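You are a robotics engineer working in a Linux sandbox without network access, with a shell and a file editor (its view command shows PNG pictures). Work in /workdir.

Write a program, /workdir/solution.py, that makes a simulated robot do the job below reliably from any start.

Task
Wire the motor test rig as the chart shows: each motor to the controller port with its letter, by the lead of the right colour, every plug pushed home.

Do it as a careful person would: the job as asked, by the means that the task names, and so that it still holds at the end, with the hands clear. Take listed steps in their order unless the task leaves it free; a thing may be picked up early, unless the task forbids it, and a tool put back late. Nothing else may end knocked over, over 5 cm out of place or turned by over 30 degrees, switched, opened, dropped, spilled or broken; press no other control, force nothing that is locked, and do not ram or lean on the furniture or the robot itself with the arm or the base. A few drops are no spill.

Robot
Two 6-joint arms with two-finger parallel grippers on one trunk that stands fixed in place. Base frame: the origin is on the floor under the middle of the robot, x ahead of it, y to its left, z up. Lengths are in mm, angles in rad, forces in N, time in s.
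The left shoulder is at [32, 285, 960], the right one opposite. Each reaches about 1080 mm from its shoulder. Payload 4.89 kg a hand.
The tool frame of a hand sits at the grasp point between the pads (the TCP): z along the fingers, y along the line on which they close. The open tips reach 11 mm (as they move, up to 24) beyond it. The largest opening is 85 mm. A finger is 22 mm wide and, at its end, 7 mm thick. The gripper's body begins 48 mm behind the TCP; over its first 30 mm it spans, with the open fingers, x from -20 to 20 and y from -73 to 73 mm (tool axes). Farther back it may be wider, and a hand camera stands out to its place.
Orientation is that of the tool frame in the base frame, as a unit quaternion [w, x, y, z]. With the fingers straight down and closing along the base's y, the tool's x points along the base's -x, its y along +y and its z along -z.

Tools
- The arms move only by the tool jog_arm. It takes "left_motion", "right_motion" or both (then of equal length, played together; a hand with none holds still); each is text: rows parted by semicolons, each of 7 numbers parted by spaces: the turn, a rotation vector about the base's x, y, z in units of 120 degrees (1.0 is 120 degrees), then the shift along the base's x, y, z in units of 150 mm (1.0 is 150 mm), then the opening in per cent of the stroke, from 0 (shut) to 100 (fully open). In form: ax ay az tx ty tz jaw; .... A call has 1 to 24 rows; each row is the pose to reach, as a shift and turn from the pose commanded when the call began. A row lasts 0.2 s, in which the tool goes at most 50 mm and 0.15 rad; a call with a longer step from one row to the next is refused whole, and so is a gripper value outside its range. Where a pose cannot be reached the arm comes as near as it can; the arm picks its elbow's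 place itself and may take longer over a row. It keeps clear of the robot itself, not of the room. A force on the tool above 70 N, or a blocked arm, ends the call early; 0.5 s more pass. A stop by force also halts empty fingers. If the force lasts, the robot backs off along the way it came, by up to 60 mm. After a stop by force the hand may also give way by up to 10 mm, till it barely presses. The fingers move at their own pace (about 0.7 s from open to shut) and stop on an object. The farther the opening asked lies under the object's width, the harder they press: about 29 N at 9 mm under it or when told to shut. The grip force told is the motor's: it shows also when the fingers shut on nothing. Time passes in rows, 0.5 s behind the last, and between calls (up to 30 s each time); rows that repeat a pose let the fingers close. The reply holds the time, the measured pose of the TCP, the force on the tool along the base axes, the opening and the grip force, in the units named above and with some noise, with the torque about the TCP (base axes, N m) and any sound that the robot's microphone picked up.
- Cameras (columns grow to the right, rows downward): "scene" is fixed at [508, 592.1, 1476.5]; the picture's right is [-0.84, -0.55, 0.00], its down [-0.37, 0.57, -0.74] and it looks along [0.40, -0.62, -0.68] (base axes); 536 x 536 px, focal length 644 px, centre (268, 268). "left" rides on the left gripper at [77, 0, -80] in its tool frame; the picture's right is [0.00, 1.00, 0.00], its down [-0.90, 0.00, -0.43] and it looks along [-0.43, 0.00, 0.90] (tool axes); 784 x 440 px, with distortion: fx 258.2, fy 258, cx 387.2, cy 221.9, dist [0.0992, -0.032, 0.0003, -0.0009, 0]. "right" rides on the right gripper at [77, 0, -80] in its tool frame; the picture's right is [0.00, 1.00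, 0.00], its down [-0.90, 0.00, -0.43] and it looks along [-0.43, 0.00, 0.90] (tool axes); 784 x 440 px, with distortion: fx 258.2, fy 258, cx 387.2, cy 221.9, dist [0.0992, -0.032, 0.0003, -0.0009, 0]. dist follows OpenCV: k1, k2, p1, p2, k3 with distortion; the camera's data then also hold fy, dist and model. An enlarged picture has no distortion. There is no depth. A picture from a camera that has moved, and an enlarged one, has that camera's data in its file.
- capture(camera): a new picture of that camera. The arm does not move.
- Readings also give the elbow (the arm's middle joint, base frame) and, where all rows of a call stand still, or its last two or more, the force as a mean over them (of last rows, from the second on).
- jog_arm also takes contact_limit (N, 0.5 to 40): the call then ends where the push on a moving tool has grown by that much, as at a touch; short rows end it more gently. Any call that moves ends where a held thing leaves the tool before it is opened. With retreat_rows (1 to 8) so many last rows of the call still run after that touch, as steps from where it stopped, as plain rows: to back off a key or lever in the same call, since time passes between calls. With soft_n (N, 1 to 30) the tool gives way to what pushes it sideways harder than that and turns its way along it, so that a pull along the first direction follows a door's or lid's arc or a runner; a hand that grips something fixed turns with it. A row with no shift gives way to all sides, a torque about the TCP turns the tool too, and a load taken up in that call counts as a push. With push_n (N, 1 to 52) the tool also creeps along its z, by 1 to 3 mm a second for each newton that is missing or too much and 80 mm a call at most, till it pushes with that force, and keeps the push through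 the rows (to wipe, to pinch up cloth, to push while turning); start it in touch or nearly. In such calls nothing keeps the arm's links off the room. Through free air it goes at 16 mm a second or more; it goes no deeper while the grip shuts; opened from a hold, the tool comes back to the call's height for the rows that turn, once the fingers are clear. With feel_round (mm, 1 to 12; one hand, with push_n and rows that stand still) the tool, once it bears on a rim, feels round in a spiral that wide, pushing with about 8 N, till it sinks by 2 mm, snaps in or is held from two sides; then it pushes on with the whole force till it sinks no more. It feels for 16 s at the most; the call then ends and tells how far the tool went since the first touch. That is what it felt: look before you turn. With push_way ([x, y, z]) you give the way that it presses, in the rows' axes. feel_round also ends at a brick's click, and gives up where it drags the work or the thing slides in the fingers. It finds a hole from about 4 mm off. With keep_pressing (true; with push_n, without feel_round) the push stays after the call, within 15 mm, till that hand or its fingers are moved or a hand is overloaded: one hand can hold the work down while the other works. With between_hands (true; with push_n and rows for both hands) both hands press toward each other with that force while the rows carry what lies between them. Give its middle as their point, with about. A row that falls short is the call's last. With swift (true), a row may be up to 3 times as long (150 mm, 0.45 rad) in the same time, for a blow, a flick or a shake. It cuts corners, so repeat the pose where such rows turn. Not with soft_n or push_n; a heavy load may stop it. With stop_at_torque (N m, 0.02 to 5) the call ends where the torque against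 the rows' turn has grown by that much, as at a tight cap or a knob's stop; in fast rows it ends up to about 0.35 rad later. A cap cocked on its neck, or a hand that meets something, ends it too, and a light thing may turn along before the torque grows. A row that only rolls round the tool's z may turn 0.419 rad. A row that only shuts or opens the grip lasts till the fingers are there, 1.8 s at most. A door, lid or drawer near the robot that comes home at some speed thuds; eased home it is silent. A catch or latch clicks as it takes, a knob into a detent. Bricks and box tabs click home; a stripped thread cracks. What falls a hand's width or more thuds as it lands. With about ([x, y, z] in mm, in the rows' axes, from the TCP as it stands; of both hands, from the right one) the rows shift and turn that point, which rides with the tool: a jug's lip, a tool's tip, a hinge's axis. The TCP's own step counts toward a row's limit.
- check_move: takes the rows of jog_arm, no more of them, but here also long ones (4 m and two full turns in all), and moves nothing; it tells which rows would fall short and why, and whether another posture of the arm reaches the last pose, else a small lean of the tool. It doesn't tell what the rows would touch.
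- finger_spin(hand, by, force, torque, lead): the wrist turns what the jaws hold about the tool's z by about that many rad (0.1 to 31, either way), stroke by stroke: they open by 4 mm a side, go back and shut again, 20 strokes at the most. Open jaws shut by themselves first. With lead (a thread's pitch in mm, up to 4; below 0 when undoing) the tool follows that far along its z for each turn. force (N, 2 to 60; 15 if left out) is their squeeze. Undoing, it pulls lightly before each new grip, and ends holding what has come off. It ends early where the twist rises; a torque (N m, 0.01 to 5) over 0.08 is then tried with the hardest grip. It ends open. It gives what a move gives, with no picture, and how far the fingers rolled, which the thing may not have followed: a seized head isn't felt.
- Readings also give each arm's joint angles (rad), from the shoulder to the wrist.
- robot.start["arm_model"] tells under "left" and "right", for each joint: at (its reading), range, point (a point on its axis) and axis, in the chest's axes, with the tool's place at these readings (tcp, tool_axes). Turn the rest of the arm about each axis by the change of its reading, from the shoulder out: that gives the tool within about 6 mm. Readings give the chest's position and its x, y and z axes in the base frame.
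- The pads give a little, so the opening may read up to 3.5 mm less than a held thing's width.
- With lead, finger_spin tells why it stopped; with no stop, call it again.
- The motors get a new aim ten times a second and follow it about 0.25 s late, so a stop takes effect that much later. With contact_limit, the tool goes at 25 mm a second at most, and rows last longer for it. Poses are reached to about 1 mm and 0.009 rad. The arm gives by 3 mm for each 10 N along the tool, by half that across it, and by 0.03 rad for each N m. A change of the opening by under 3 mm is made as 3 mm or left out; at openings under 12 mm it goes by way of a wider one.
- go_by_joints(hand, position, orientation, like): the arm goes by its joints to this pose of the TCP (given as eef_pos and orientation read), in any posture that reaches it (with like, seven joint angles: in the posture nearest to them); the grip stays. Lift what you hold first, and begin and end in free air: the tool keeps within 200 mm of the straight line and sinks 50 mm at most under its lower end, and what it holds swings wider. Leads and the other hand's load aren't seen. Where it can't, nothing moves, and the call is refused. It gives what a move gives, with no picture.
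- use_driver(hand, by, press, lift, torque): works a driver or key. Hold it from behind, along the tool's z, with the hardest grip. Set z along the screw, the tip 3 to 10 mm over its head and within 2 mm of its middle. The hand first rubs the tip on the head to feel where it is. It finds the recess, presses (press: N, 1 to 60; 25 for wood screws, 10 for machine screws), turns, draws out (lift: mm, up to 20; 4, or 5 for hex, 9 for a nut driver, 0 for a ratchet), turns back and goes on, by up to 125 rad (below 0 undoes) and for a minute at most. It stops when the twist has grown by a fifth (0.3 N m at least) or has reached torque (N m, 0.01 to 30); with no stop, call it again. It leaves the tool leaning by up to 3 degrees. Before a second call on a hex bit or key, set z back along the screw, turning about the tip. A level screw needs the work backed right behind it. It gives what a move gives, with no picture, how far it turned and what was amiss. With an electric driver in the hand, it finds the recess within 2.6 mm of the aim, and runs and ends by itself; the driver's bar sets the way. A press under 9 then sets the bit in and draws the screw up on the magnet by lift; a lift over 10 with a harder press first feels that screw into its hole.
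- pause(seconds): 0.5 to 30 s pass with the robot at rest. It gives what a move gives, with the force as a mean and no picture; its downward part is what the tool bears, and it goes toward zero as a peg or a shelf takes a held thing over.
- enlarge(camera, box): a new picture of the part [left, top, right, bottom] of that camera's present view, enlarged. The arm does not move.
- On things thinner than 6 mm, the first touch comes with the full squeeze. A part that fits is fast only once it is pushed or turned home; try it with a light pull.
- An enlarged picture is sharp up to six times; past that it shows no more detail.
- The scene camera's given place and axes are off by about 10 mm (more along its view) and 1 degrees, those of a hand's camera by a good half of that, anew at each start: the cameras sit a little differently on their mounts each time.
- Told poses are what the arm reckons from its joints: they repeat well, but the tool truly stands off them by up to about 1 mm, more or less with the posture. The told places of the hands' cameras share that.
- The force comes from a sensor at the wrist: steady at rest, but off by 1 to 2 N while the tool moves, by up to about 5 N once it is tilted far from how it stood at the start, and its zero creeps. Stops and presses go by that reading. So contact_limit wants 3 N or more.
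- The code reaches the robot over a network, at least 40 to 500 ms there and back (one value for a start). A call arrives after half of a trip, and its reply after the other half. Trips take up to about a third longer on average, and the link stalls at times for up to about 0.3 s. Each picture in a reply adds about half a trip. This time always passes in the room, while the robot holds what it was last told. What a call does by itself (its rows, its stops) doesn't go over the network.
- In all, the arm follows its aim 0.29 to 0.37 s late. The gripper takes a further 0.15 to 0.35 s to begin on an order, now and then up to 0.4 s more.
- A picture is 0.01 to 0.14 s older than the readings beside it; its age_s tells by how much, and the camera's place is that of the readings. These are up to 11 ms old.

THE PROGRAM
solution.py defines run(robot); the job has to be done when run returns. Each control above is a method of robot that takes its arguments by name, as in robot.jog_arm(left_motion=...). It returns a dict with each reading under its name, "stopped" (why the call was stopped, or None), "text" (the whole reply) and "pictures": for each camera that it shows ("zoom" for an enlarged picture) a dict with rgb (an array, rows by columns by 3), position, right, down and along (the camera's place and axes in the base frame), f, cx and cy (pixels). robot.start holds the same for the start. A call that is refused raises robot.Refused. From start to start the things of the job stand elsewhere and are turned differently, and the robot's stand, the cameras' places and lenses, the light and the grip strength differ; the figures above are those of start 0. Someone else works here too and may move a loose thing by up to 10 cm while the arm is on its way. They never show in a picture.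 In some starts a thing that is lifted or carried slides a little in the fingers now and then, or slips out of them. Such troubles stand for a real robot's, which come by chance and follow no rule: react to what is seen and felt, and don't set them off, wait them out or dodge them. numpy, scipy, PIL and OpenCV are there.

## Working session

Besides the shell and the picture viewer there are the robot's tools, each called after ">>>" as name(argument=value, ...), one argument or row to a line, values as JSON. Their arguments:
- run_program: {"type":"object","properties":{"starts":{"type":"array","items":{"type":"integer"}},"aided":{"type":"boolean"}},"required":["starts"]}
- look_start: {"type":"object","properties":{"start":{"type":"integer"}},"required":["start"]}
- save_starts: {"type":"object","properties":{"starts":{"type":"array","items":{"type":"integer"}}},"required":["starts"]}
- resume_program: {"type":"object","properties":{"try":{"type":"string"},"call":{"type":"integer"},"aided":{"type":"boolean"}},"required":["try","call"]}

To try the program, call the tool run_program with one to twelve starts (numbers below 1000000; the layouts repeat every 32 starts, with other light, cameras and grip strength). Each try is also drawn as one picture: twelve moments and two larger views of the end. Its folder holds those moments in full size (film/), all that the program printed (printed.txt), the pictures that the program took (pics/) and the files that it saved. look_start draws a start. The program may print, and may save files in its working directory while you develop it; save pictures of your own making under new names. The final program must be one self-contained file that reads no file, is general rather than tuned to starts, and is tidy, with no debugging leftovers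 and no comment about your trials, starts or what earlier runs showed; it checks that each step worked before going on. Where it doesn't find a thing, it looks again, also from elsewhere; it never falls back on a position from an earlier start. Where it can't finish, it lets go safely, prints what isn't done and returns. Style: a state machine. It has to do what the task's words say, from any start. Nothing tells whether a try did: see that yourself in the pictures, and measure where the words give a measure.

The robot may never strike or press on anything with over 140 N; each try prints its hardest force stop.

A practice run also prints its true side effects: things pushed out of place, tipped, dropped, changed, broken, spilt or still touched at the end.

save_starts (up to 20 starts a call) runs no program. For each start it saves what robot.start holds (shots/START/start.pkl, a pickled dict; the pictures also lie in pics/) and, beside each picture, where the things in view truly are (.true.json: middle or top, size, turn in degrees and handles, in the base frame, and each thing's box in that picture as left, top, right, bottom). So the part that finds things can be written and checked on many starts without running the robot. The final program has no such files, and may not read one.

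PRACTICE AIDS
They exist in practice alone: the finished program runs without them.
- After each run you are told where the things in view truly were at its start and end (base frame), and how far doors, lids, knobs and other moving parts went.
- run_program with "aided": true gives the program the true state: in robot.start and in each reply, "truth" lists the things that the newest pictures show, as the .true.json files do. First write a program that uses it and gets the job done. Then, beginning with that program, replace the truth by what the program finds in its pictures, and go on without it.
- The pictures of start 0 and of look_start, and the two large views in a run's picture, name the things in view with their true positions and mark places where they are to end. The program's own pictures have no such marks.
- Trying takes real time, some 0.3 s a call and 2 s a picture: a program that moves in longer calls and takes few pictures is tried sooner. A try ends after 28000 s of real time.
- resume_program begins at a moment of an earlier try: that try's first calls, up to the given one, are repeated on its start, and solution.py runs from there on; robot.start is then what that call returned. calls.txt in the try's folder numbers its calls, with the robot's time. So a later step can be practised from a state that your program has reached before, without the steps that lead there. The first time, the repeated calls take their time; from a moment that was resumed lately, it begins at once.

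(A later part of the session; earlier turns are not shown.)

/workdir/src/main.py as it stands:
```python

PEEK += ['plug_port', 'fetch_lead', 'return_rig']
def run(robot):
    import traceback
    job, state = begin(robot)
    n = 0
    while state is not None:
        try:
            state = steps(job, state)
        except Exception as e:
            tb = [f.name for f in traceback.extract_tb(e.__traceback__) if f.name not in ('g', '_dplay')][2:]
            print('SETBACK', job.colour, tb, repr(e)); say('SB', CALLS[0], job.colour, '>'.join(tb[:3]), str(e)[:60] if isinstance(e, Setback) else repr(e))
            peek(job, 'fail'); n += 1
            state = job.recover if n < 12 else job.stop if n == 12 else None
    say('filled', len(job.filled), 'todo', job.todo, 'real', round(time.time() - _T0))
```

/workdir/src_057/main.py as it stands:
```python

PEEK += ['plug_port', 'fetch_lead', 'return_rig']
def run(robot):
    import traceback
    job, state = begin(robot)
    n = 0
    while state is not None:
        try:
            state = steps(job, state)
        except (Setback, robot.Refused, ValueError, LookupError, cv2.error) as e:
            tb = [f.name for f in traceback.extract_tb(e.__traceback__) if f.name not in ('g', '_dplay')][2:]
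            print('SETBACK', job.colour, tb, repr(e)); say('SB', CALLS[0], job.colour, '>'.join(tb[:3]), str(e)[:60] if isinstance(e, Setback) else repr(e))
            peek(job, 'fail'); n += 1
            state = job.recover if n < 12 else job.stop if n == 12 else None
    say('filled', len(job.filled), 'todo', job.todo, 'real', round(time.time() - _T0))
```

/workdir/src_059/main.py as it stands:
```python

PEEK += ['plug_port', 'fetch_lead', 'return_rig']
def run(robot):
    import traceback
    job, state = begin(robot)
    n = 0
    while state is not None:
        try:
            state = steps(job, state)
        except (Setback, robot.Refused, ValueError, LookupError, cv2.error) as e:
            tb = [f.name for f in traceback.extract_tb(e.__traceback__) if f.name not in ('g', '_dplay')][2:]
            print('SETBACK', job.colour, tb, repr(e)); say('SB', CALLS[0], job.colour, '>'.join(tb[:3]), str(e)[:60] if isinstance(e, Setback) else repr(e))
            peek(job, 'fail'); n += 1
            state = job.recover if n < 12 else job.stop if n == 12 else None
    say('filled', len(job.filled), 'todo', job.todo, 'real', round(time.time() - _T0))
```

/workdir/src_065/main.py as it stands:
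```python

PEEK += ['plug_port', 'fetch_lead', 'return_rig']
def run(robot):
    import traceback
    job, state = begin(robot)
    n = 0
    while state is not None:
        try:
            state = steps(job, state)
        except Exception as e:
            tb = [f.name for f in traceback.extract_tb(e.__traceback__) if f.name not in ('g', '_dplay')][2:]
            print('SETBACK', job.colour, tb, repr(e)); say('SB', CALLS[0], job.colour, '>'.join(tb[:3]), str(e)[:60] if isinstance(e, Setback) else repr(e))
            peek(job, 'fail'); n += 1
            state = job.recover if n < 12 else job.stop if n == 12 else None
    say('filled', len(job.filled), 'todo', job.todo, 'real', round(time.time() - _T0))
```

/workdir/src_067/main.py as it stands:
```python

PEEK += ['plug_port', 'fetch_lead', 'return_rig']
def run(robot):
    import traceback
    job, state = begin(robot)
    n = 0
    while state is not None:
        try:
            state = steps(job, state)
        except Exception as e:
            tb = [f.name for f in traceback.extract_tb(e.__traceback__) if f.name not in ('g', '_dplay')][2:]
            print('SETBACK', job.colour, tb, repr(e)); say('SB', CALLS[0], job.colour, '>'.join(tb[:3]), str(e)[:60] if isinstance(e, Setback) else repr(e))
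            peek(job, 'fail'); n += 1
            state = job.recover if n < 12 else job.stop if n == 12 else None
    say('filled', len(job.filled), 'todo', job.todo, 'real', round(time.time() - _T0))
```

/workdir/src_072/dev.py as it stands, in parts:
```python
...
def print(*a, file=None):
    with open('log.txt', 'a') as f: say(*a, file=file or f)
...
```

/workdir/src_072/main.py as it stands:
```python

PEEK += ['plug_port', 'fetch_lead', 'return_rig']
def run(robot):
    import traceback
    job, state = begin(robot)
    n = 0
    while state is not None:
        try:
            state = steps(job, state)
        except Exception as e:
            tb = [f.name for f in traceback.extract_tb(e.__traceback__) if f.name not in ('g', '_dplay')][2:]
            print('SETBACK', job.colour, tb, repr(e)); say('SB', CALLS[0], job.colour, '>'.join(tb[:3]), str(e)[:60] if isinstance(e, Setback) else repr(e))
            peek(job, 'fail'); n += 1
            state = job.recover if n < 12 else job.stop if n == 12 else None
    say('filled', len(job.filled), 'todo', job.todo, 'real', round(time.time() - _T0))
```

>>> run_program(
  starts=[176,177,178,179,180,181,182,183,184,185,186,187],
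)

```text
start 176: the program ran to its end; ended at 1220 s after 620 calls; force stops 0; side effects: none; picture: runs/076_start176/film.png
truly, at the start (base frame, mm): red lead middle [636.0, -40.0, 752.0]; red plug middle [721.0, -3.0, 755.0], turned 10.0 degrees; red plug middle [729.0, -36.0, 755.0], turned -19.0 degrees; green lead middle [752.0, -42.0, 752.0]; green plug middle [835.0, 2.0, 755.0], turned 6.0 degrees; green plug middle [828.0, -31.0, 755.0], turned -45.0 degrees; blue lead middle [767.0, -108.0, 752.0]; blue plug middle [854.0, -73.0, 755.0], turned 7.0 degrees; blue plug middle [860.0, -107.0, 755.0], turned 18.0 degrees; yellow lead middle [854.0, -206.0, 752.0]; yellow plug middle [937.0, -164.0, 755.0], turned 21.0 degrees; yellow plug middle [947.0, -196.0, 755.0], turned 15.0 degrees; white lead middle [750.0, -295.0, 752.0]; white plug middle [838.0, -264.0, 755.0], turned 3.0 degrees; white plug middle [843.0, -297.0, 755.0], turned 16.0 degrees; motor test rig middle [737.0, 233.0, 783.0], turned -90.0 degrees
truly, at the end (base frame, mm): red lead middle [706.0, 239.0, 874.0]; red plug middle [762.0, 233.0, 822.0], turned 88.0 degrees; red plug middle [702.0, 305.0, 798.0], turned 91.0 degrees; green lead middle [722.0, 203.0, 815.0]; green plug middle [761.0, 119.0, 822.0], turned -92.0 degrees; green plug middle [702.0, 269.0, 798.0], turned 89.0 degrees; blue lead middle [714.0, 294.0, 891.0]; blue plug middle [762.0, 347.0, 822.0], turned 90.0 degrees; blue plug middle [701.0, 233.0, 798.0], turned 91.0 degrees; yellow lead middle [711.0, 170.0, 893.0]; yellow plug middle [701.0, 197.0, 798.0], turned -89.0 degrees; yellow plug middle [762.0, 176.0, 822.0], turned -90.0 degrees; white lead middle [712.0, 223.0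, 890.0]; white plug middle [701.0, 161.0, 798.0], turned -89.0 degrees; white plug middle [762.0, 290.0, 822.0], turned -88.0 degrees; motor test rig middle [737.0, 233.0, 783.0], turned -90.0 degrees
let_hang: something slipped in the right fingers
pinch_second: could not find the green plug
pinch_second: could not find the green plug
plug_motor: the left arm did not get where it should
pinch_second: a pose is out of the right arm's reach

start 177: the program ran to its end; ended at 845 s after 443 calls; force stops 0; side effects: none; picture: runs/076_start177/film.png
truly, at the start (base frame, mm): red lead middle [613.0, -54.0, 752.0]; red plug middle [692.0, -5.0, 755.0], turned 17.0 degrees; red plug middle [705.0, -37.0, 755.0], turned 5.0 degrees; green lead middle [776.0, -63.0, 752.0]; green plug middle [868.0, -47.0, 755.0], turned -7.0 degrees; green plug middle [867.0, -81.0, 755.0], turned 6.0 degrees; blue lead middle [839.0, -216.0, 752.0]; blue plug middle [909.0, -155.0, 755.0], turned 27.0 degrees; blue plug middle [926.0, -184.0, 755.0], turned 36.0 degrees; yellow lead middle [656.0, -244.0, 752.0]; yellow plug middle [737.0, -198.0, 755.0], turned 18.0 degrees; yellow plug middle [748.0, -230.0, 755.0], turned 14.0 degrees; white lead middle [746.0, -272.0, 753.0]; white plug middle [842.0, -268.0, 755.0], turned 155.0 degrees; white plug middle [829.0, -300.0, 755.0], turned -42.0 degrees; motor test rig middle [719.0, 218.0, 783.0], turned -106.0 degrees
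truly, at the end (base frame, mm): red lead middle [694.0, 246.0, 887.0]; red plug middle [705.0, 297.0, 798.0], turned -107.0 degrees; red plug middle [742.0, 211.0, 822.0], turned -107.0 degrees; green lead middle [683.0, 176.0, 885.0]; green plug middle [694.0, 262.0, 798.0], turned -107.0 degrees; green plug middle [710.0, 102.0, 822.0], turned -108.0 degrees; blue lead middle [708.0, 287.0, 885.0]; blue plug middle [685.0, 228.0, 798.0], turned -105.0 degrees; blue plug middle [774.0, 321.0, 822.0], turned -106.0 degrees; yellow lead middle [677.0, 171.0, 895.0]; yellow plug middle [674.0, 193.0, 798.0], turned -106.0 degrees; yellow plug middle [726.0, 156.0, 822.0], turned -106.0 degrees; white lead middle [691.0, 229.0, 885.0]; white plug middle [758.0, 266.0, 822.0], turned 75.0 degrees; white plug middle [664.0, 159.0, 798.0], turned -106.0 degrees; motor test rig middle [719.0, 218.0, 783.0], turned -106.0 degrees

start 178: the program ran to its end; ended at 907 s after 469 calls; force stops 0; side effects: none; picture: runs/076_start178/film.png
truly, at the start (base frame, mm): red lead middle [712.0, 39.0, 752.0]; red plug middle [794.0, 82.0, 755.0], turned 16.0 degrees; red plug middle [804.0, 50.0, 755.0], turned 0.0 degrees; green lead middle [877.0, -35.0, 752.0]; green plug middle [966.0, -7.0, 755.0], turned 0.0 degrees; green plug middle [970.0, -40.0, 755.0], turned 13.0 degrees; blue lead middle [920.0, -142.0, 752.0]; blue plug middle [995.0, -112.0, 755.0], turned 65.0 degrees; blue plug middle [1015.0, -140.0, 755.0], turned 29.0 degrees; yellow lead middle [771.0, -168.0, 752.0]; yellow plug middle [864.0, -165.0, 755.0], turned 13.0 degrees; yellow plug middle [859.0, -198.0, 755.0], turned -9.0 degrees; white lead middle [840.0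, -223.0, 752.0]; white plug middle [934.0, -220.0, 755.0], turned -11.0 degrees; white plug middle [928.0, -253.0, 755.0], turned -9.0 degrees; motor test rig middle [826.0, 279.0, 783.0], turned -100.0 degrees
truly, at the end (base frame, mm): red lead middle [801.0, 300.0, 885.0]; red plug middle [850.0, 275.0, 822.0], turned 79.0 degrees; red plug middle [803.0, 355.0, 798.0], turned 81.0 degrees; green lead middle [800.0, 220.0, 854.0]; green plug middle [832.0, 162.0, 822.0], turned 78.0 degrees; green plug middle [797.0, 320.0, 798.0], turned 82.0 degrees; blue lead middle [829.0, 326.0, 884.0]; blue plug middle [869.0, 387.0, 822.0], turned 81.0 degrees; blue plug middle [791.0, 285.0, 798.0], turned -100.0 degrees; yellow lead middle [782.0, 239.0, 866.0]; yellow plug middle [786.0, 249.0, 798.0], turned -100.0 degrees; yellow plug middle [841.0, 218.0, 822.0], turned -102.0 degrees; white lead middle [791.0, 285.0, 882.0]; white plug middle [779.0, 214.0, 798.0], turned -100.0 degrees; white plug middle [860.0, 331.0, 822.0], turned -98.0 degrees; motor test rig middle [826.0, 279.0, 783.0], turned -100.0 degrees

start 179: the program ran to its end; ended at 908 s after 451 calls; force stops 0; side effects: none; picture: runs/076_start179/film.png
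truly, at the start (base frame, mm): red lead middle [839.0, -3.0, 752.0]; red plug middle [920.0, 43.0, 755.0], turned 21.0 degrees; red plug middle [931.0, 11.0, 755.0], turned 34.0 degrees; green lead middle [769.0, -96.0, 752.0]; green plug middle [857.0, -66.0, 755.0], turned 6.0 degrees; green plug middle [862.0, -100.0, 755.0], turned -8.0 degrees; blue lead middle [971.0, -134.0, 752.0]; blue plug middle [1053.0, -90.0, 755.0], turned 14.0 degrees; blue plug middle [1063.0, -122.0, 755.0], turned 28.0 degrees; yellow lead middle [963.0, -198.0, 752.0]; yellow plug middle [1039.0, -173.0, 755.0], turned -123.0 degrees; yellow plug middle [1058.0, -202.0, 755.0], turned 4.0 degrees; white lead middle [826.0, -220.0, 752.0]; white plug middle [919.0, -218.0, 755.0], turned 51.0 degrees; white plug middle [914.0, -251.0, 755.0], turned 0.0 degrees; motor test rig middle [865.0, 257.0, 783.0], turned -97.0 degrees
truly, at the end (base frame, mm): red lead middle [839.0, 281.0, 890.0]; red plug middle [838.0, 332.0, 798.0], turned -97.0 degrees; red plug middle [889.0, 254.0, 822.0], turned -98.0 degrees; green lead middle [828.0, 217.0, 883.0]; green plug middle [875.0, 141.0, 822.0], turned 81.0 degrees; green plug middle [834.0, 296.0, 798.0], turned 82.0 degrees; blue lead middle [842.0, 323.0, 886.0]; blue plug middle [829.0, 261.0, 798.0], turned -97.0 degrees; blue plug middle [903.0, 367.0, 822.0], turned -97.0 degrees; yellow lead middle [862.0, 165.0, 846.0]; yellow plug middle [882.0, 197.0, 822.0], turned 84.0 degrees; yellow plug middle [825.0, 225.0, 798.0], turned -99.0 degrees; white lead middle [831.0, 265.0, 882.0]; white plug middle [896.0, 310.0, 822.0], turned 84.0 degrees; white plug middle [821.0, 190.0, 798.0], turned 83.0 degrees; motor test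 rig middle [865.0, 257.0, 783.0], turned -97.0 degrees

start 180: the program ran to its end; ended at 835 s after 437 calls; force stops 0; side effects: none; picture: runs/076_start180/film.png
truly, at the start (base frame, mm): red lead middle [784.0, 70.0, 752.0]; red plug middle [872.0, 39.0, 755.0], turned -32.0 degrees; red plug middle [855.0, 10.0, 755.0], turned -15.0 degrees; green lead middle [888.0, -19.0, 754.0]; green plug middle [941.0, 60.0, 755.0], turned 116.0 degrees; green plug middle [977.0, 19.0, 755.0], turned 128.0 degrees; blue lead middle [889.0, -60.0, 754.0]; blue plug middle [981.0, -59.0, 755.0], turned 172.0 degrees; blue plug middle [979.0, -76.0, 755.0], turned 25.0 degrees; yellow lead middle [987.0, -132.0, 752.0]; yellow plug middle [1073.0, -168.0, 755.0], turned -41.0 degrees; yellow plug middle [1055.0, -196.0, 755.0], turned -14.0 degrees; white lead middle [913.0, -238.0, 752.0]; white plug middle [1003.0, -210.0, 755.0], turned 0.0 degrees; white plug middle [1006.0, -244.0, 755.0], turned 13.0 degrees; motor test rig middle [870.0, 262.0, 783.0], turned -80.0 degrees
truly, at the end (base frame, mm): red lead middle [835.0, 280.0, 889.0]; red plug middle [894.0, 266.0, 822.0], turned 98.0 degrees; red plug middle [823.0, 326.0, 798.0], turned 100.0 degrees; green lead middle [864.0, 200.0, 833.0]; green plug middle [913.0, 153.0, 822.0], turned 98.0 degrees; green plug middle [829.0, 291.0, 798.0], turned -81.0 degrees; blue lead middle [826.0, 320.0, 883.0]; blue plug middle [834.0, 256.0, 798.0], turned -80.0 degrees; blue plug middle [875.0, 378.0, 822.0], turned -81.0 degrees; yellow lead middle [851.0, 200.0, 893.0]; yellow plug middle [904.0, 209.0, 822.0], turned 99.0 degrees; yellow plug middle [841.0, 220.0, 798.0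], turned 100.0 degrees; white lead middle [835.0, 260.0, 883.0]; white plug middle [885.0, 322.0, 823.0], turned 100.0 degrees; white plug middle [847.0, 185.0, 798.0], turned 100.0 degrees; motor test rig middle [870.0, 262.0, 783.0], turned -80.0 degrees

start 181: the program ran to its end; ended at 989 s after 514 calls; force stops 0; side effects: none; picture: runs/076_start181/film.png
truly, at the start (base frame, mm): red lead middle [858.0, 182.0, 752.0]; red plug middle [951.0, 185.0, 755.0], turned -7.0 degrees; red plug middle [946.0, 151.0, 755.0], turned 6.0 degrees; green lead middle [874.0, 114.0, 752.0]; green plug middle [967.0, 110.0, 755.0], turned -20.0 degrees; green plug middle [959.0, 77.0, 755.0], turned -7.0 degrees; blue lead middle [746.0, -28.0, 752.0]; blue plug middle [835.0, -1.0, 755.0], turned 6.0 degrees; blue plug middle [838.0, -35.0, 755.0], turned 9.0 degrees; yellow lead middle [957.0, -84.0, 752.0]; yellow plug middle [1040.0, -40.0, 755.0], turned 16.0 degrees; yellow plug middle [1049.0, -73.0, 755.0], turned 20.0 degrees; white lead middle [915.0, -176.0, 754.0]; white plug middle [989.0, -120.0, 755.0], turned 41.0 degrees; white plug middle [1005.0, -148.0, 755.0], turned -153.0 degrees; motor test rig middle [806.0, 359.0, 783.0], turned -77.0 degrees
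truly, at the end (base frame, mm): red lead middle [774.0, 365.0, 876.0]; red plug middle [830.0, 370.0, 822.0], turned 102.0 degrees; red plug middle [755.0, 427.0, 798.0], turned 103.0 degrees; green lead middle [796.0, 314.0, 887.0]; green plug middle [856.0, 259.0, 822.0], turned 101.0 degrees; green plug middle [764.0, 391.0, 798.0], turned 102.0 degrees; blue lead middle [791.0, 411.0, 889.0]; blue plug middle [804.0, 481.0, 822.0], turned 104.0 degrees; blue plug middle [771.0, 357.0, 798.0], turned -76.0 degrees; yellow lead middle [805.0, 284.0, 886.0]; yellow plug middle [843.0, 315.0, 822.0], turned 103.0 degrees; yellow plug middle [780.0, 321.0, 798.0], turned 104.0 degrees; white lead middle [785.0, 349.0, 889.0]; white plug middle [788.0, 286.0, 798.0], turned -75.0 degrees; white plug middle [817.0, 426.0, 822.0], turned -77.0 degrees; motor test rig middle [807.0, 365.0, 783.0], turned -77.0 degrees
truly, parts that move: laptop lid turns from 0 (shut) to 115 (open) degrees: -0 at the start, -0 to -0 on the way, -0 at the end

start 182: the program ran to its end; ended at 1438 s after 667 calls; force stops 0; side effects: none; picture: runs/076_start182/film.png
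truly, at the start (base frame, mm): red lead middle [761.0, 46.0, 752.0]; red plug middle [833.0, 105.0, 755.0], turned 30.0 degrees; red plug middle [849.0, 75.0, 755.0], turned 43.0 degrees; green lead middle [867.0, -11.0, 752.0]; green plug middle [937.0, 51.0, 755.0], turned 23.0 degrees; green plug middle [955.0, 22.0, 755.0], turned 43.0 degrees; blue lead middle [885.0, -80.0, 753.0]; blue plug middle [965.0, -69.0, 755.0], turned 140.0 degrees; blue plug middle [977.0, -101.0, 755.0], turned 9.0 degrees; yellow lead middle [802.0, -108.0, 752.0]; yellow plug middle [895.0, -97.0, 755.0], turned 35.0 degrees; yellow plug middle [892.0, -131.0, 755.0], turned -2.0 degrees; white lead middle [814.0, -200.0, 752.0]; white plug middle [903.0, -171.0, 755.0], turned 1.0 degrees; white plug middle [907.0, -205.0, 755.0], turned 14.0 degrees; motor test rig middle [807.0, 320.0, 783.0], turned -89.0 degrees
truly, at the end (base frame, mm): red lead middle [782.0, 325.0, 868.0]; red plug middle [770.0, 391.0, 798.0], turned -88.0 degrees; red plug middle [831.0, 320.0, 822.0], turned -91.0 degrees; green lead middle [779.0, 260.0, 870.0]; green plug middle [770.0, 354.0, 798.0], turned -89.0 degrees; green plug middle [833.0, 206.0, 822.0], turned -91.0 degrees; blue lead middle [820.0, 359.0, 873.0]; blue plug middle [770.0, 319.0, 798.0], turned 91.0 degrees; blue plug middle [828.0, 434.0, 822.0], turned 91.0 degrees; yellow lead middle [813.0, 226.0, 851.0]; yellow plug middle [832.0, 263.0, 823.0], turned 93.0 degrees; yellow plug middle [772.0, 282.0, 798.0], turned -90.0 degrees; white lead middle [806.0, 313.0, 888.0]; white plug middle [772.0, 247.0, 798.0], turned -87.0 degrees; white plug middle [829.0, 377.0, 822.0], turned -87.0 degrees; motor test rig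 middle [807.0, 319.0, 783.0], turned -89.0 degrees
plug_motor: the white plug is too stiff
plug_motor: the white plug is too stiff
plug_motor: the white plug is too stiff
let_hang: something slipped in the left fingers

start 183: the program ran to its end; ended at 839 s after 454 calls; force stops 0; side effects: none; picture: runs/076_start183/film.png
truly, at the start (base frame, mm): red lead middle [860.0, 159.0, 753.0]; red plug middle [950.0, 178.0, 755.0], turned -43.0 degrees; red plug middle [951.0, 142.0, 755.0], turned -180.0 degrees; green lead middle [873.0, 119.0, 753.0]; green plug middle [965.0, 89.0, 755.0], turned -115.0 degrees; green plug middle [932.0, 47.0, 755.0], turned -100.0 degrees; blue lead middle [883.0, -30.0, 752.0]; blue plug middle [971.0, -20.0, 755.0], turned 9.0 degrees; blue plug middle [975.0, -54.0, 755.0], turned 4.0 degrees; yellow lead middle [737.0, -53.0, 752.0]; yellow plug middle [830.0, -49.0, 755.0], turned 26.0 degrees; yellow plug middle [825.0, -82.0, 755.0], turned -29.0 degrees; white lead middle [841.0, -112.0, 752.0]; white plug middle [936.0, -114.0, 755.0], turned -18.0 degrees; white plug middle [926.0, -146.0, 755.0], turned -18.0 degrees; motor test rig middle [839.0, 376.0, 783.0], turned -86.0 degrees
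truly, at the end (base frame, mm): red lead middle [810.0, 397.0, 889.0]; red plug middle [864.0, 378.0, 822.0], turned 94.0 degrees; red plug middle [798.0, 445.0, 798.0], turned 94.0 degrees; green lead middle [827.0, 304.0, 830.0]; green plug middle [872.0, 265.0, 822.0], turned 93.0 degrees; green plug middle [801.0, 409.0, 798.0], turned 95.0 degrees; blue lead middle [809.0, 441.0, 888.0]; blue plug middle [855.0, 492.0, 822.0], turned 96.0 degrees; blue plug middle [803.0, 374.0, 798.0], turned 96.0 degrees; yellow lead middle [841.0, 285.0, 865.0]; yellow plug middle [868.0, 322.0, 822.0], turned 95.0 degrees; yellow plug middle [806.0, 338.0, 798.0], turned -87.0 degrees; white lead middle [820.0, 367.0, 890.0]; white plug middle [809.0, 302.0, 798.0], turned -85.0 degrees; white plug middle [859.0, 435.0, 822.0], turned -84.0 degrees; motor test rig middle [839.0, 376.0, 783.0], turned -86.0 degrees

start 184: the program ran to its end; ended at 868 s after 480 calls; force stops 0; side effects: none; picture: runs/076_start184/film.png
truly, at the start (base frame, mm): red lead middle [602.0, 107.0, 752.0]; red plug middle [695.0, 109.0, 755.0], turned 16.0 degrees; red plug middle [690.0, 75.0, 755.0], turned -23.0 degrees; green lead middle [681.0, -35.0, 757.0]; green plug middle [758.0, 16.0, 755.0], turned 96.0 degrees; green plug middle [769.0, -16.0, 755.0], turned -165.0 degrees; blue lead middle [638.0, 1.0, 752.0]; blue plug middle [724.0, -34.0, 755.0], turned 104.0 degrees; blue plug middle [706.0, -62.0, 755.0], turned -27.0 degrees; yellow lead middle [828.0, -144.0, 752.0]; yellow plug middle [909.0, -100.0, 755.0], turned 25.0 degrees; yellow plug middle [923.0, -131.0, 755.0], turned 24.0 degrees; white lead middle [751.0, -200.0, 752.0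]; white plug middle [841.0, -174.0, 755.0], turned 2.0 degrees; white plug middle [844.0, -207.0, 755.0], turned 14.0 degrees; motor test rig middle [721.0, 301.0, 783.0], turned -96.0 degrees
truly, at the end (base frame, mm): red lead middle [703.0, 297.0, 858.0]; red plug middle [745.0, 298.0, 822.0], turned 83.0 degrees; red plug middle [693.0, 376.0, 798.0], turned -98.0 degrees; green lead middle [685.0, 227.0, 838.0]; green plug middle [732.0, 185.0, 822.0], turned 83.0 degrees; green plug middle [690.0, 340.0, 798.0], turned 85.0 degrees; blue lead middle [698.0, 359.0, 889.0]; blue plug middle [758.0, 412.0, 822.0], turned 84.0 degrees; blue plug middle [685.0, 305.0, 798.0], turned 84.0 degrees; yellow lead middle [687.0, 252.0, 893.0]; yellow plug middle [681.0, 269.0, 798.0], turned -97.0 degrees; yellow plug middle [739.0, 242.0, 822.0], turned -97.0 degrees; white lead middle [691.0, 316.0, 870.0]; white plug middle [677.0, 234.0, 798.0], turned -97.0 degrees; white plug middle [752.0, 355.0, 823.0], turned -96.0 degrees; motor test rig middle [721.0, 301.0, 783.0], turned -96.0 degrees
truly, parts that move: laptop lid turns from 0 (shut) to 115 (open) degrees: -0 at the start, -0 to -0 on the way, -0 at the end

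start 185: the program ran to its end; ended at 1188 s after 507 calls; force stops 0; side effects: none; picture: runs/076_start185/film.png
truly, at the start (base frame, mm): red lead middle [854.0, 98.0, 752.0]; red plug middle [947.0, 99.0, 755.0], turned -8.0 degrees; red plug middle [941.0, 66.0, 755.0], turned 5.0 degrees; green lead middle [729.0, -33.0, 752.0]; green plug middle [796.0, 32.0, 755.0], turned 24.0 degrees; green plug middle [815.0, 3.0, 755.0], turned 41.0 degrees; blue lead middle [797.0, -78.0, 752.0]; blue plug middle [876.0, -34.0, 755.0], turned 30.0 degrees; blue plug middle [890.0, -65.0, 755.0], turned 19.0 degrees; yellow lead middle [726.0, -129.0, 754.0]; yellow plug middle [816.0, -103.0, 755.0], turned -46.0 degrees; yellow plug middle [816.0, -120.0, 755.0], turned -164.0 degrees; white lead middle [782.0, -170.0, 752.0]; white plug middle [875.0, -164.0, 755.0], turned -136.0 degrees; white plug middle [873.0, -197.0, 755.0], turned -5.0 degrees; motor test rig middle [823.0, 315.0, 783.0], turned -88.0 degrees
truly, at the end (base frame, mm): red lead middle [805.0, 307.0, 859.0]; red plug middle [849.0, 317.0, 822.0], turned 92.0 degrees; red plug middle [786.0, 386.0, 798.0], turned -89.0 degrees; green lead middle [792.0, 279.0, 861.0]; green plug middle [852.0, 203.0, 822.0], turned 91.0 degrees; green plug middle [787.0, 350.0, 798.0], turned 93.0 degrees; blue lead middle [802.0, 375.0, 891.0]; blue plug middle [844.0, 431.0, 822.0], turned 92.0 degrees; blue plug middle [788.0, 314.0, 798.0], turned 92.0 degrees; yellow lead middle [810.0, 225.0, 877.0]; yellow plug middle [790.0, 278.0, 798.0], turned -88.0 degrees; yellow plug middle [851.0, 260.0, 822.0], turned -87.0 degrees; white lead middle [791.0, 307.0, 886.0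]; white plug middle [791.0, 242.0, 798.0], turned -87.0 degrees; white plug middle [846.0, 373.0, 822.0], turned -86.0 degrees; motor test rig middle [824.0, 316.0, 783.0], turned -88.0 degrees
pinch_second: the fingers did not close squarely on the red plug

start 186: the program ran to its end; ended at 957 s after 486 calls; force stops 1, the hardest at 80 N; side effects: none; picture: runs/076_start186/film.png
truly, at the start (base frame, mm): red lead middle [779.0, 64.0, 752.0]; red plug middle [862.0, 106.0, 755.0], turned 18.0 degrees; red plug middle [872.0, 74.0, 755.0], turned 31.0 degrees; green lead middle [850.0, -3.0, 752.0]; green plug middle [928.0, 48.0, 755.0], turned 16.0 degrees; green plug middle [941.0, 17.0, 755.0], turned 29.0 degrees; blue lead middle [913.0, -127.0, 756.0]; blue plug middle [985.0, -70.0, 755.0], turned -151.0 degrees; blue plug middle [1001.0, -101.0, 755.0], turned -152.0 degrees; yellow lead middle [827.0, -96.0, 752.0]; yellow plug middle [920.0, -97.0, 755.0], turned -150.0 degrees; yellow plug middle [913.0, -130.0, 755.0], turned -8.0 degrees; white lead middle [913.0, -204.0, 753.0]; white plug middle [1000.0, -169.0, 755.0], turned -67.0 degrees; white plug middle [1007.0, -202.0, 755.0], turned -100.0 degrees; motor test rig middle [811.0, 296.0, 783.0], turned -86.0 degrees
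truly, at the end (base frame, mm): red lead middle [782.0, 311.0, 887.0]; red plug middle [835.0, 298.0, 822.0], turned 93.0 degrees; red plug middle [770.0, 365.0, 798.0], turned 95.0 degrees; green lead middle [801.0, 240.0, 856.0]; green plug middle [773.0, 330.0, 798.0], turned -84.0 degrees; green plug middle [844.0, 184.0, 822.0], turned -87.0 degrees; blue lead middle [776.0, 361.0, 886.0]; blue plug middle [827.0, 412.0, 822.0], turned 96.0 degrees; blue plug middle [775.0, 294.0, 798.0], turned 95.0 degrees; yellow lead middle [791.0, 229.0, 892.0]; yellow plug middle [840.0, 241.0, 822.0], turned 93.0 degrees; yellow plug middle [777.0, 257.0, 798.0], turned 94.0 degrees; white lead middle [773.0, 295.0, 880.0]; white plug middle [781.0, 222.0, 798.0], turned -86.0 degrees; white plug middle [831.0, 355.0, 822.0], turned -85.0 degrees; motor test rig middle [811.0, 296.0, 783.0], turned -86.0 degrees
let_hang: something slipped in the left fingers

start 187: the program ran to its end; ended at 1193 s after 537 calls; force stops 1, the hardest at 70 N; side effects: none; picture: runs/076_start187/film.png
truly, at the start (base frame, mm): red lead middle [707.0, 151.0, 752.0]; red plug middle [799.0, 159.0, 755.0], turned 14.0 degrees; red plug middle [796.0, 126.0, 755.0], turned -36.0 degrees; green lead middle [858.0, 108.0, 753.0]; green plug middle [953.0, 121.0, 755.0], turned -14.0 degrees; green plug middle [940.0, 89.0, 755.0], turned -30.0 degrees; blue lead middle [871.0, 48.0, 752.0]; blue plug middle [962.0, 33.0, 755.0], turned -24.0 degrees; blue plug middle [951.0, 1.0, 755.0], turned -14.0 degrees; yellow lead middle [801.0, -22.0, 752.0]; yellow plug middle [889.0, -55.0, 755.0], turned -27.0 degrees; yellow plug middle [871.0, -84.0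, 755.0], turned -33.0 degrees; white lead middle [809.0, -142.0, 752.0]; white plug middle [900.0, -122.0, 755.0], turned -5.0 degrees; white plug middle [901.0, -156.0, 755.0], turned 8.0 degrees; motor test rig middle [817.0, 346.0, 783.0], turned -74.0 degrees
truly, at the end (base frame, mm): red lead middle [790.0, 335.0, 867.0]; red plug middle [841.0, 353.0, 822.0], turned 106.0 degrees; red plug middle [763.0, 405.0, 798.0], turned 107.0 degrees; green lead middle [789.0, 278.0, 859.0]; green plug middle [872.0, 243.0, 822.0], turned 104.0 degrees; green plug middle [774.0, 370.0, 798.0], turned 107.0 degrees; blue lead middle [806.0, 387.0, 887.0]; blue plug middle [809.0, 463.0, 822.0], turned 107.0 degrees; blue plug middle [783.0, 336.0, 798.0], turned -73.0 degrees; yellow lead middle [845.0, 256.0, 850.0]; yellow plug middle [857.0, 298.0, 822.0], turned 108.0 degrees; yellow plug middle [793.0, 301.0, 798.0], turned -76.0 degrees; white lead middle [816.0, 328.0, 893.0]; white plug middle [803.0, 267.0, 798.0], turned -72.0 degrees; white plug middle [825.0, 407.0, 822.0], turned -73.0 degrees; motor test rig middle [818.0, 346.0, 783.0], turned -74.0 degrees
plug_motor: the white plug is too stiff
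```

```bash
cd /workdir && ls runs/076_start186 | head; head -c 600 runs/076_start186/calls.txt; echo; for s in 186 187; do echo == $s; grep -n -i "70 N\|overload\|force stop\|above" runs/076_start$s/calls.txt | cut -c1-260 | head -5; done; ls runs/076_start186/pics | wc -l
```

```text
calls.txt
film
film.png
pics
printed.txt
solution.py
1 2.0 s jog_arm
2 2.1 s enlarge
3 4.4 s jog_arm
4 4.5 s enlarge
5 7.5 s jog_arm
6 7.6 s enlarge
7 12.1 s jog_arm
8 12.2 s enlarge
9 14.8 s jog_arm
10 14.9 s enlarge
11 19.0 s jog_arm
12 19.1 s enlarge
13 21.3 s jog_arm
14 24.7 s jog_arm
15 24.8 s enlarge
16 27.3 s jog_arm
17 27.4 s enlarge
18 31.0 s jog_arm
19 34.1 s jog_arm
20 34.2 s enlarge
21 37.1 s jog_arm
22 37.2 s enlarge
23 39.7 s jog_arm
24 39.8 s enlarge
25 43.2 s jog_arm
26 46.2 s jog_arm
27 46.3 s enlarge
28 50.1 s jog_arm
29 50.2 s enlarge
30 51.6 s jog_arm
31 53.1 s jog_arm
32 54.1 s jog_arm
33 56.0 s jog_arm
34 57.6 s jog_arm
35 
== 186
== 187
210
```

View /workdir/runs/076_start186/film.png

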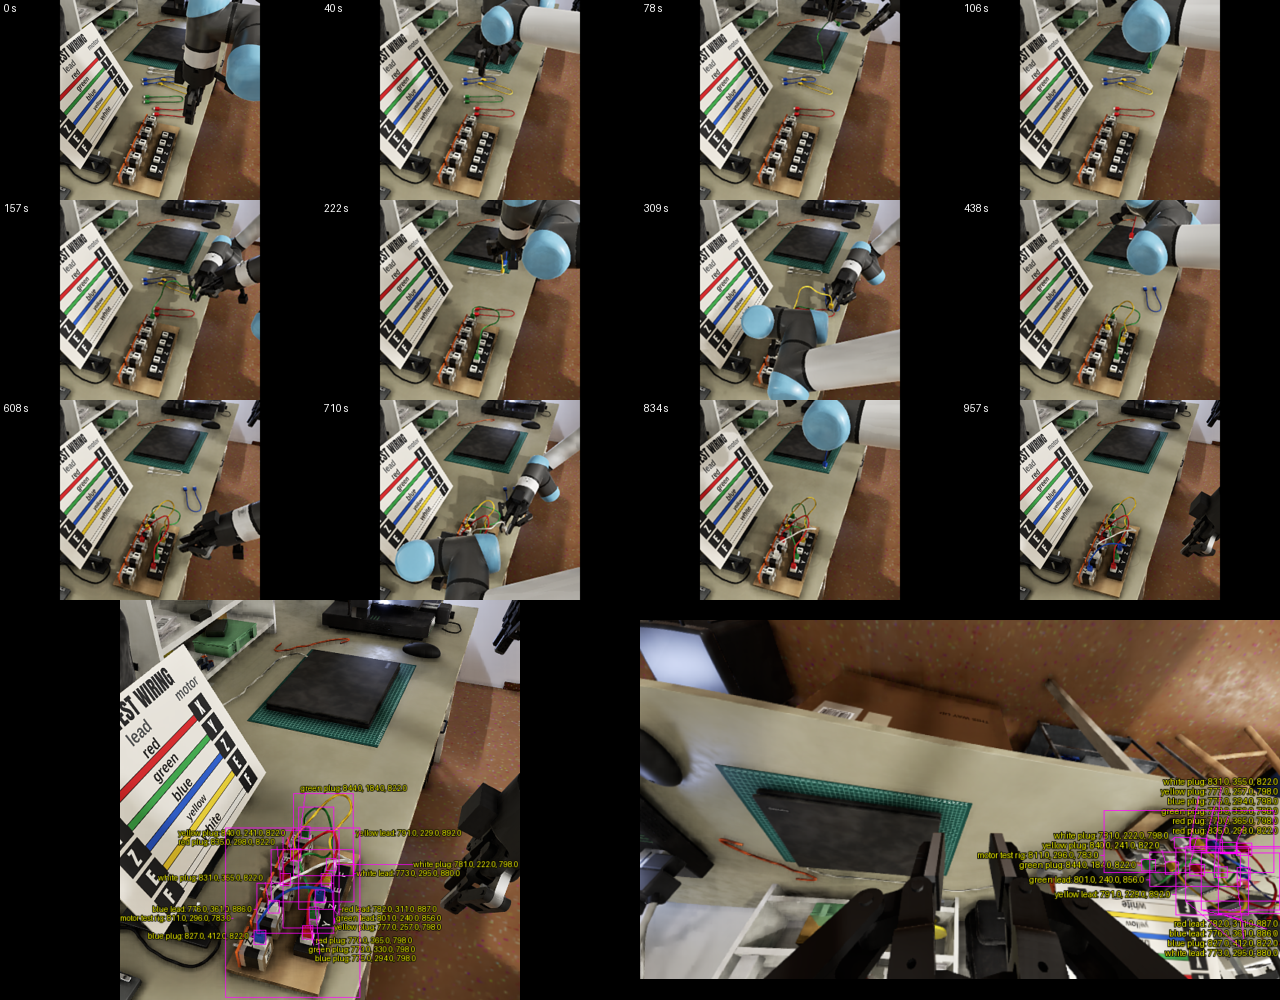

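```bash
cd /workdir && cat > k54.py <<'E'
import sys
for s in sys.argv[1:]:
    L=[l.split() for l in open(f'runs/076_start{s}/calls.txt')]
    print(s,[l for l in L if len(l)>4][:5])
    t=[0]+[float(l[1]) for l in L]
    run=[];out=[]
    for i,l in enumerate(L):
        if l[3]=='jog_arm': run.append(f'{t[i+1]-t[i]:.1f}')
        else:
            if len(run)>=11: print(' ',i+1-len(run),f'{t[i-len(run)]:.0f}s',' '.join(run))
            run=[]
E
python3 k54.py 186 187 182 | cut -c1-240; ls runs/076_start187/pics | sed -n '1,6p'
```

```text
186 []
  155 285s 1.8 1.5 1.4 1.4 1.4 7.9 1.4 1.4 1.3 1.4 1.4 1.8 2.5 5.6 2.0 2.0
  187 346s 1.6 1.4 1.4 1.4 1.3 17.4 1.4 1.4 1.4 1.3 1.4 2.2 2.6 5.1 2.2 3.4
  269 531s 1.8 1.4 1.3 1.4 1.4 5.5 1.3 1.4 1.4 1.4 1.4 1.7 2.6 5.6 2.0 1.9
  301 590s 1.6 1.4 1.3 1.4 1.4 1.4 1.7 2.6 5.2 1.8 3.2
  356 695s 1.8 1.4 1.4 1.4 1.3 7.5 1.4 1.3 1.4 1.4 1.4 1.7 2.6 5.6 2.1 2.0
  438 854s 1.8 1.4 1.4 1.4 1.3 1.4 1.8 2.6 5.6 1.9 2.0
  465 902s 1.6 1.4 1.4 1.4 1.4 17.3 1.4 1.4 1.4 1.3 1.4 1.8 2.6 5.2 1.9 2.4
187 []
  164 351s 2.1 1.6 1.6 1.6 1.6 7.8 1.6 1.6 1.6 1.6 1.6 2.0 2.8 5.8 2.2 2.5
  327 705s 2.0 1.7 1.6 1.6 1.7 1.6 1.6 2.0 2.0 2.0 1.7 1.6 1.8 1.9 1.2 2.2 2.0
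  345 736s 1.7 3.8 11.7 1.3 2.4 5.1 5.8 1.4 2.2 2.0 3.2 1.2 2.5 2.6
  411 897s 2.2 1.6 1.6 1.6 9.9 1.5 2.1 2.8 5.7 2.3 2.5
  487 1068s 2.1 1.6 1.6 1.6 1.7 12.1 1.6 1.6 1.6 2.0 2.8 5.8 2.3 2.4
  517 1139s 1.9 1.7 1.6 1.5 1.7 11.5 1.6 1.6 1.7 1.6 2.4 2.8 5.4 2.2 2.6
182 []
  74 136s 1.9 1.4 1.5 1.4 1.5 6.4 1.4 1.5 1.6 1.5 1.4 2.0 2.7 5.6 2.0 2.1
  160 301s 1.9 1.5 1.4 1.4 1.5 6.9 1.5 1.8 2.6 5.7 2.0 2.1
  188 358s 1.7 1.4 1.5 1.4 1.4 13.3 2.4 1.5 1.4 2.6 2.6 5.2 2.1 3.3
  246 483s 1.9 1.4 1.5 1.4 1.4 8.3 1.4 1.5 1.4 1.5 1.8 2.6 5.6 2.1 2.2
  277 546s 1.7 1.4 1.5 1.4 1.5 17.0 1.4 1.5 1.4 1.5 2.2 2.7 5.2 1.9 2.6
  336 675s 2.0 1.4 1.5 1.4 1.4 17.0 1.5 1.4 1.4 1.5 1.5 1.4 1.4 2.3 1.9 1.8 2.4 2.5 1.4 2.0 1.3 1.8
  381 796s 2.0 1.4 1.4 1.5 1.4 1.4 1.5 1.4 1.9 1.8 2.1 2.1 1.4 2.1 1.6 1.3 1.8
  421 894s 1.6 1.5 1.4 1.5 1.4 1.4 1.5 1.8 1.9 1.9 1.4 1.4 1.9 1.3 2.0 2.0
  438 921s 1.4 3.6 12.5 1.1 2.3 5.3 5.7 1.2 2.1 1.8 2.8 1.1 2.3 2.4
  523 1119s 1.9 1.6 1.4 1.4 1.5 11.1 1.4 1.5 1.4 1.4 1.9 2.7 5.6 2.1 2.0
  556 1192s 1.7 1.4 1.5 1.4 17.1 1.4 1.4 1.5 1.4 2.7 2.6 5.2 2.1 3.2
  619 1332s 1.9 1.4 1.5 1.4 1.4 8.3 1.5 1.4 1.5 1.8 2.6 5.7 2.0 2.0
  648 1392s 1.7 1.6 1.4 1.5 1.4 10.2 1.4 1.5 1.4 1.9 2.7 5.2 2.1 2.4
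000_left.json
000_left.png
000_right.json
000_right.png
000_scene.json
000_scene.png
```

```bash
cd /workdir && cp solution.py solution_076.py && cp -r src src_076 && ./mk.py src/main.py && echo ok
```

```text
ok
```

>>> run_program(
  starts=[182,186,187],
)

```text
start 182: the program ran to its end; ended at 1007 s after 486 calls; force stops 0; side effects: none; picture: runs/077_start182/film.png
truly, at the start (base frame, mm): red lead middle [761.0, 46.0, 752.0]; red plug middle [833.0, 105.0, 755.0], turned 30.0 degrees; red plug middle [849.0, 75.0, 755.0], turned 43.0 degrees; green lead middle [867.0, -11.0, 752.0]; green plug middle [937.0, 51.0, 755.0], turned 23.0 degrees; green plug middle [955.0, 22.0, 755.0], turned 43.0 degrees; blue lead middle [885.0, -80.0, 753.0]; blue plug middle [965.0, -69.0, 755.0], turned 140.0 degrees; blue plug middle [977.0, -101.0, 755.0], turned 9.0 degrees; yellow lead middle [802.0, -108.0, 752.0]; yellow plug middle [895.0, -97.0, 755.0], turned 35.0 degrees; yellow plug middle [892.0, -131.0, 755.0], turned -2.0 degrees; white lead middle [814.0, -200.0, 752.0]; white plug middle [903.0, -171.0, 755.0], turned 1.0 degrees; white plug middle [907.0, -205.0, 755.0], turned 14.0 degrees; motor test rig middle [807.0, 320.0, 783.0], turned -89.0 degrees
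truly, at the end (base frame, mm): red lead middle [784.0, 334.0, 842.0]; red plug middle [770.0, 391.0, 798.0], turned -88.0 degrees; red plug middle [831.0, 320.0, 822.0], turned -90.0 degrees; green lead middle [776.0, 257.0, 858.0]; green plug middle [770.0, 354.0, 798.0], turned -89.0 degrees; green plug middle [834.0, 206.0, 822.0], turned -91.0 degrees; blue lead middle [837.0, 355.0, 854.0]; blue plug middle [771.0, 319.0, 798.0], turned 92.0 degrees; blue plug middle [828.0, 434.0, 823.0], turned 90.0 degrees; yellow lead middle [787.0, 256.0, 893.0]; yellow plug middle [833.0, 263.0, 823.0], turned 91.0 degrees; yellow plug middle [772.0, 283.0, 798.0], turned 91.0 degrees; white lead middle [775.0, 330.0, 846.0]; white plug middle [830.0, 377.0, 822.0], turned 93.0 degrees; white plug middle [772.0, 247.0, 798.0], turned 90.0 degrees; motor test rig middle [807.0, 319.0, 783.0], turned -89.0 degrees
filled 10 todo [] real 2276

start 186: the program ran to its end; ended at 945 s after 475 calls; force stops 0; side effects: none; picture: runs/077_start186/film.png
truly, at the start (base frame, mm): red lead middle [779.0, 64.0, 752.0]; red plug middle [862.0, 106.0, 755.0], turned 18.0 degrees; red plug middle [872.0, 74.0, 755.0], turned 31.0 degrees; green lead middle [850.0, -3.0, 752.0]; green plug middle [928.0, 48.0, 755.0], turned 16.0 degrees; green plug middle [941.0, 17.0, 755.0], turned 29.0 degrees; blue lead middle [913.0, -127.0, 756.0]; blue plug middle [985.0, -70.0, 755.0], turned -151.0 degrees; blue plug middle [1001.0, -101.0, 755.0], turned -152.0 degrees; yellow lead middle [827.0, -96.0, 752.0]; yellow plug middle [920.0, -97.0, 755.0], turned -150.0 degrees; yellow plug middle [913.0, -130.0, 755.0], turned -8.0 degrees; white lead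 middle [913.0, -204.0, 753.0]; white plug middle [1000.0, -169.0, 755.0], turned -67.0 degrees; white plug middle [1007.0, -202.0, 755.0], turned -100.0 degrees; motor test rig middle [811.0, 296.0, 783.0], turned -86.0 degrees
truly, at the end (base frame, mm): red lead middle [777.0, 318.0, 888.0]; red plug middle [834.0, 299.0, 822.0], turned 93.0 degrees; red plug middle [768.0, 366.0, 798.0], turned 95.0 degrees; green lead middle [799.0, 241.0, 858.0]; green plug middle [771.0, 330.0, 798.0], turned -85.0 degrees; green plug middle [843.0, 185.0, 822.0], turned -87.0 degrees; blue lead middle [773.0, 363.0, 884.0]; blue plug middle [825.0, 413.0, 822.0], turned 96.0 degrees; blue plug middle [773.0, 294.0, 798.0], turned 96.0 degrees; yellow lead middle [788.0, 225.0, 891.0]; yellow plug middle [776.0, 258.0, 798.0], turned -85.0 degrees; yellow plug middle [839.0, 242.0, 822.0], turned -86.0 degrees; white lead middle [772.0, 293.0, 882.0]; white plug middle [780.0, 222.0, 798.0], turned -85.0 degrees; white plug middle [829.0, 356.0, 822.0], turned -84.0 degrees; motor test rig middle [810.0, 297.0, 783.0], turned -85.0 degrees
filled 10 todo [] real 1807

start 187: the program ran to its end; ended at 1000 s after 460 calls; force stops 0; side effects: none; picture: runs/077_start187/film.png
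truly, at the start (base frame, mm): red lead middle [707.0, 151.0, 752.0]; red plug middle [799.0, 159.0, 755.0], turned 14.0 degrees; red plug middle [796.0, 126.0, 755.0], turned -36.0 degrees; green lead middle [858.0, 108.0, 753.0]; green plug middle [953.0, 121.0, 755.0], turned -14.0 degrees; green plug middle [940.0, 89.0, 755.0], turned -30.0 degrees; blue lead middle [871.0, 48.0, 752.0]; blue plug middle [962.0, 33.0, 755.0], turned -24.0 degrees; blue plug middle [951.0, 1.0, 755.0], turned -14.0 degrees; yellow lead middle [801.0, -22.0, 752.0]; yellow plug middle [889.0, -55.0, 755.0], turned -27.0 degrees; yellow plug middle [871.0, -84.0, 755.0], turned -33.0 degrees; white lead middle [809.0, -142.0, 752.0]; white plug middle [900.0, -122.0, 755.0], turned -5.0 degrees; white plug middle [901.0, -156.0, 755.0], turned 8.0 degrees; motor test rig middle [817.0, 346.0, 783.0], turned -74.0 degrees
truly, at the end (base frame, mm): red lead middle [781.0, 359.0, 887.0]; red plug middle [841.0, 353.0, 823.0], turned 106.0 degrees; red plug middle [763.0, 405.0, 798.0], turned 107.0 degrees; green lead middle [808.0, 285.0, 846.0]; green plug middle [873.0, 243.0, 822.0], turned 104.0 degrees; green plug middle [773.0, 370.0, 798.0], turned 108.0 degrees; blue lead middle [765.0, 399.0, 884.0]; blue plug middle [809.0, 463.0, 822.0], turned 106.0 degrees; blue plug middle [783.0, 336.0, 798.0], turned 107.0 degrees; yellow lead middle [843.0, 256.0, 854.0]; yellow plug middle [857.0, 298.0, 822.0], turned 108.0 degrees; yellow plug middle [793.0, 301.0, 798.0], turned -76.0 degrees; white lead middle [786.0, 335.0, 884.0]; white plug middle [803.0, 267.0, 798.0], turned -74.0 degrees; white plug middle [825.0, 407.0, 822.0], turned -73.0 degrees; motor test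 rig middle [817.0, 346.0, 783.0], turned -74.0 degrees
filled 10 todo [] real 1801
```

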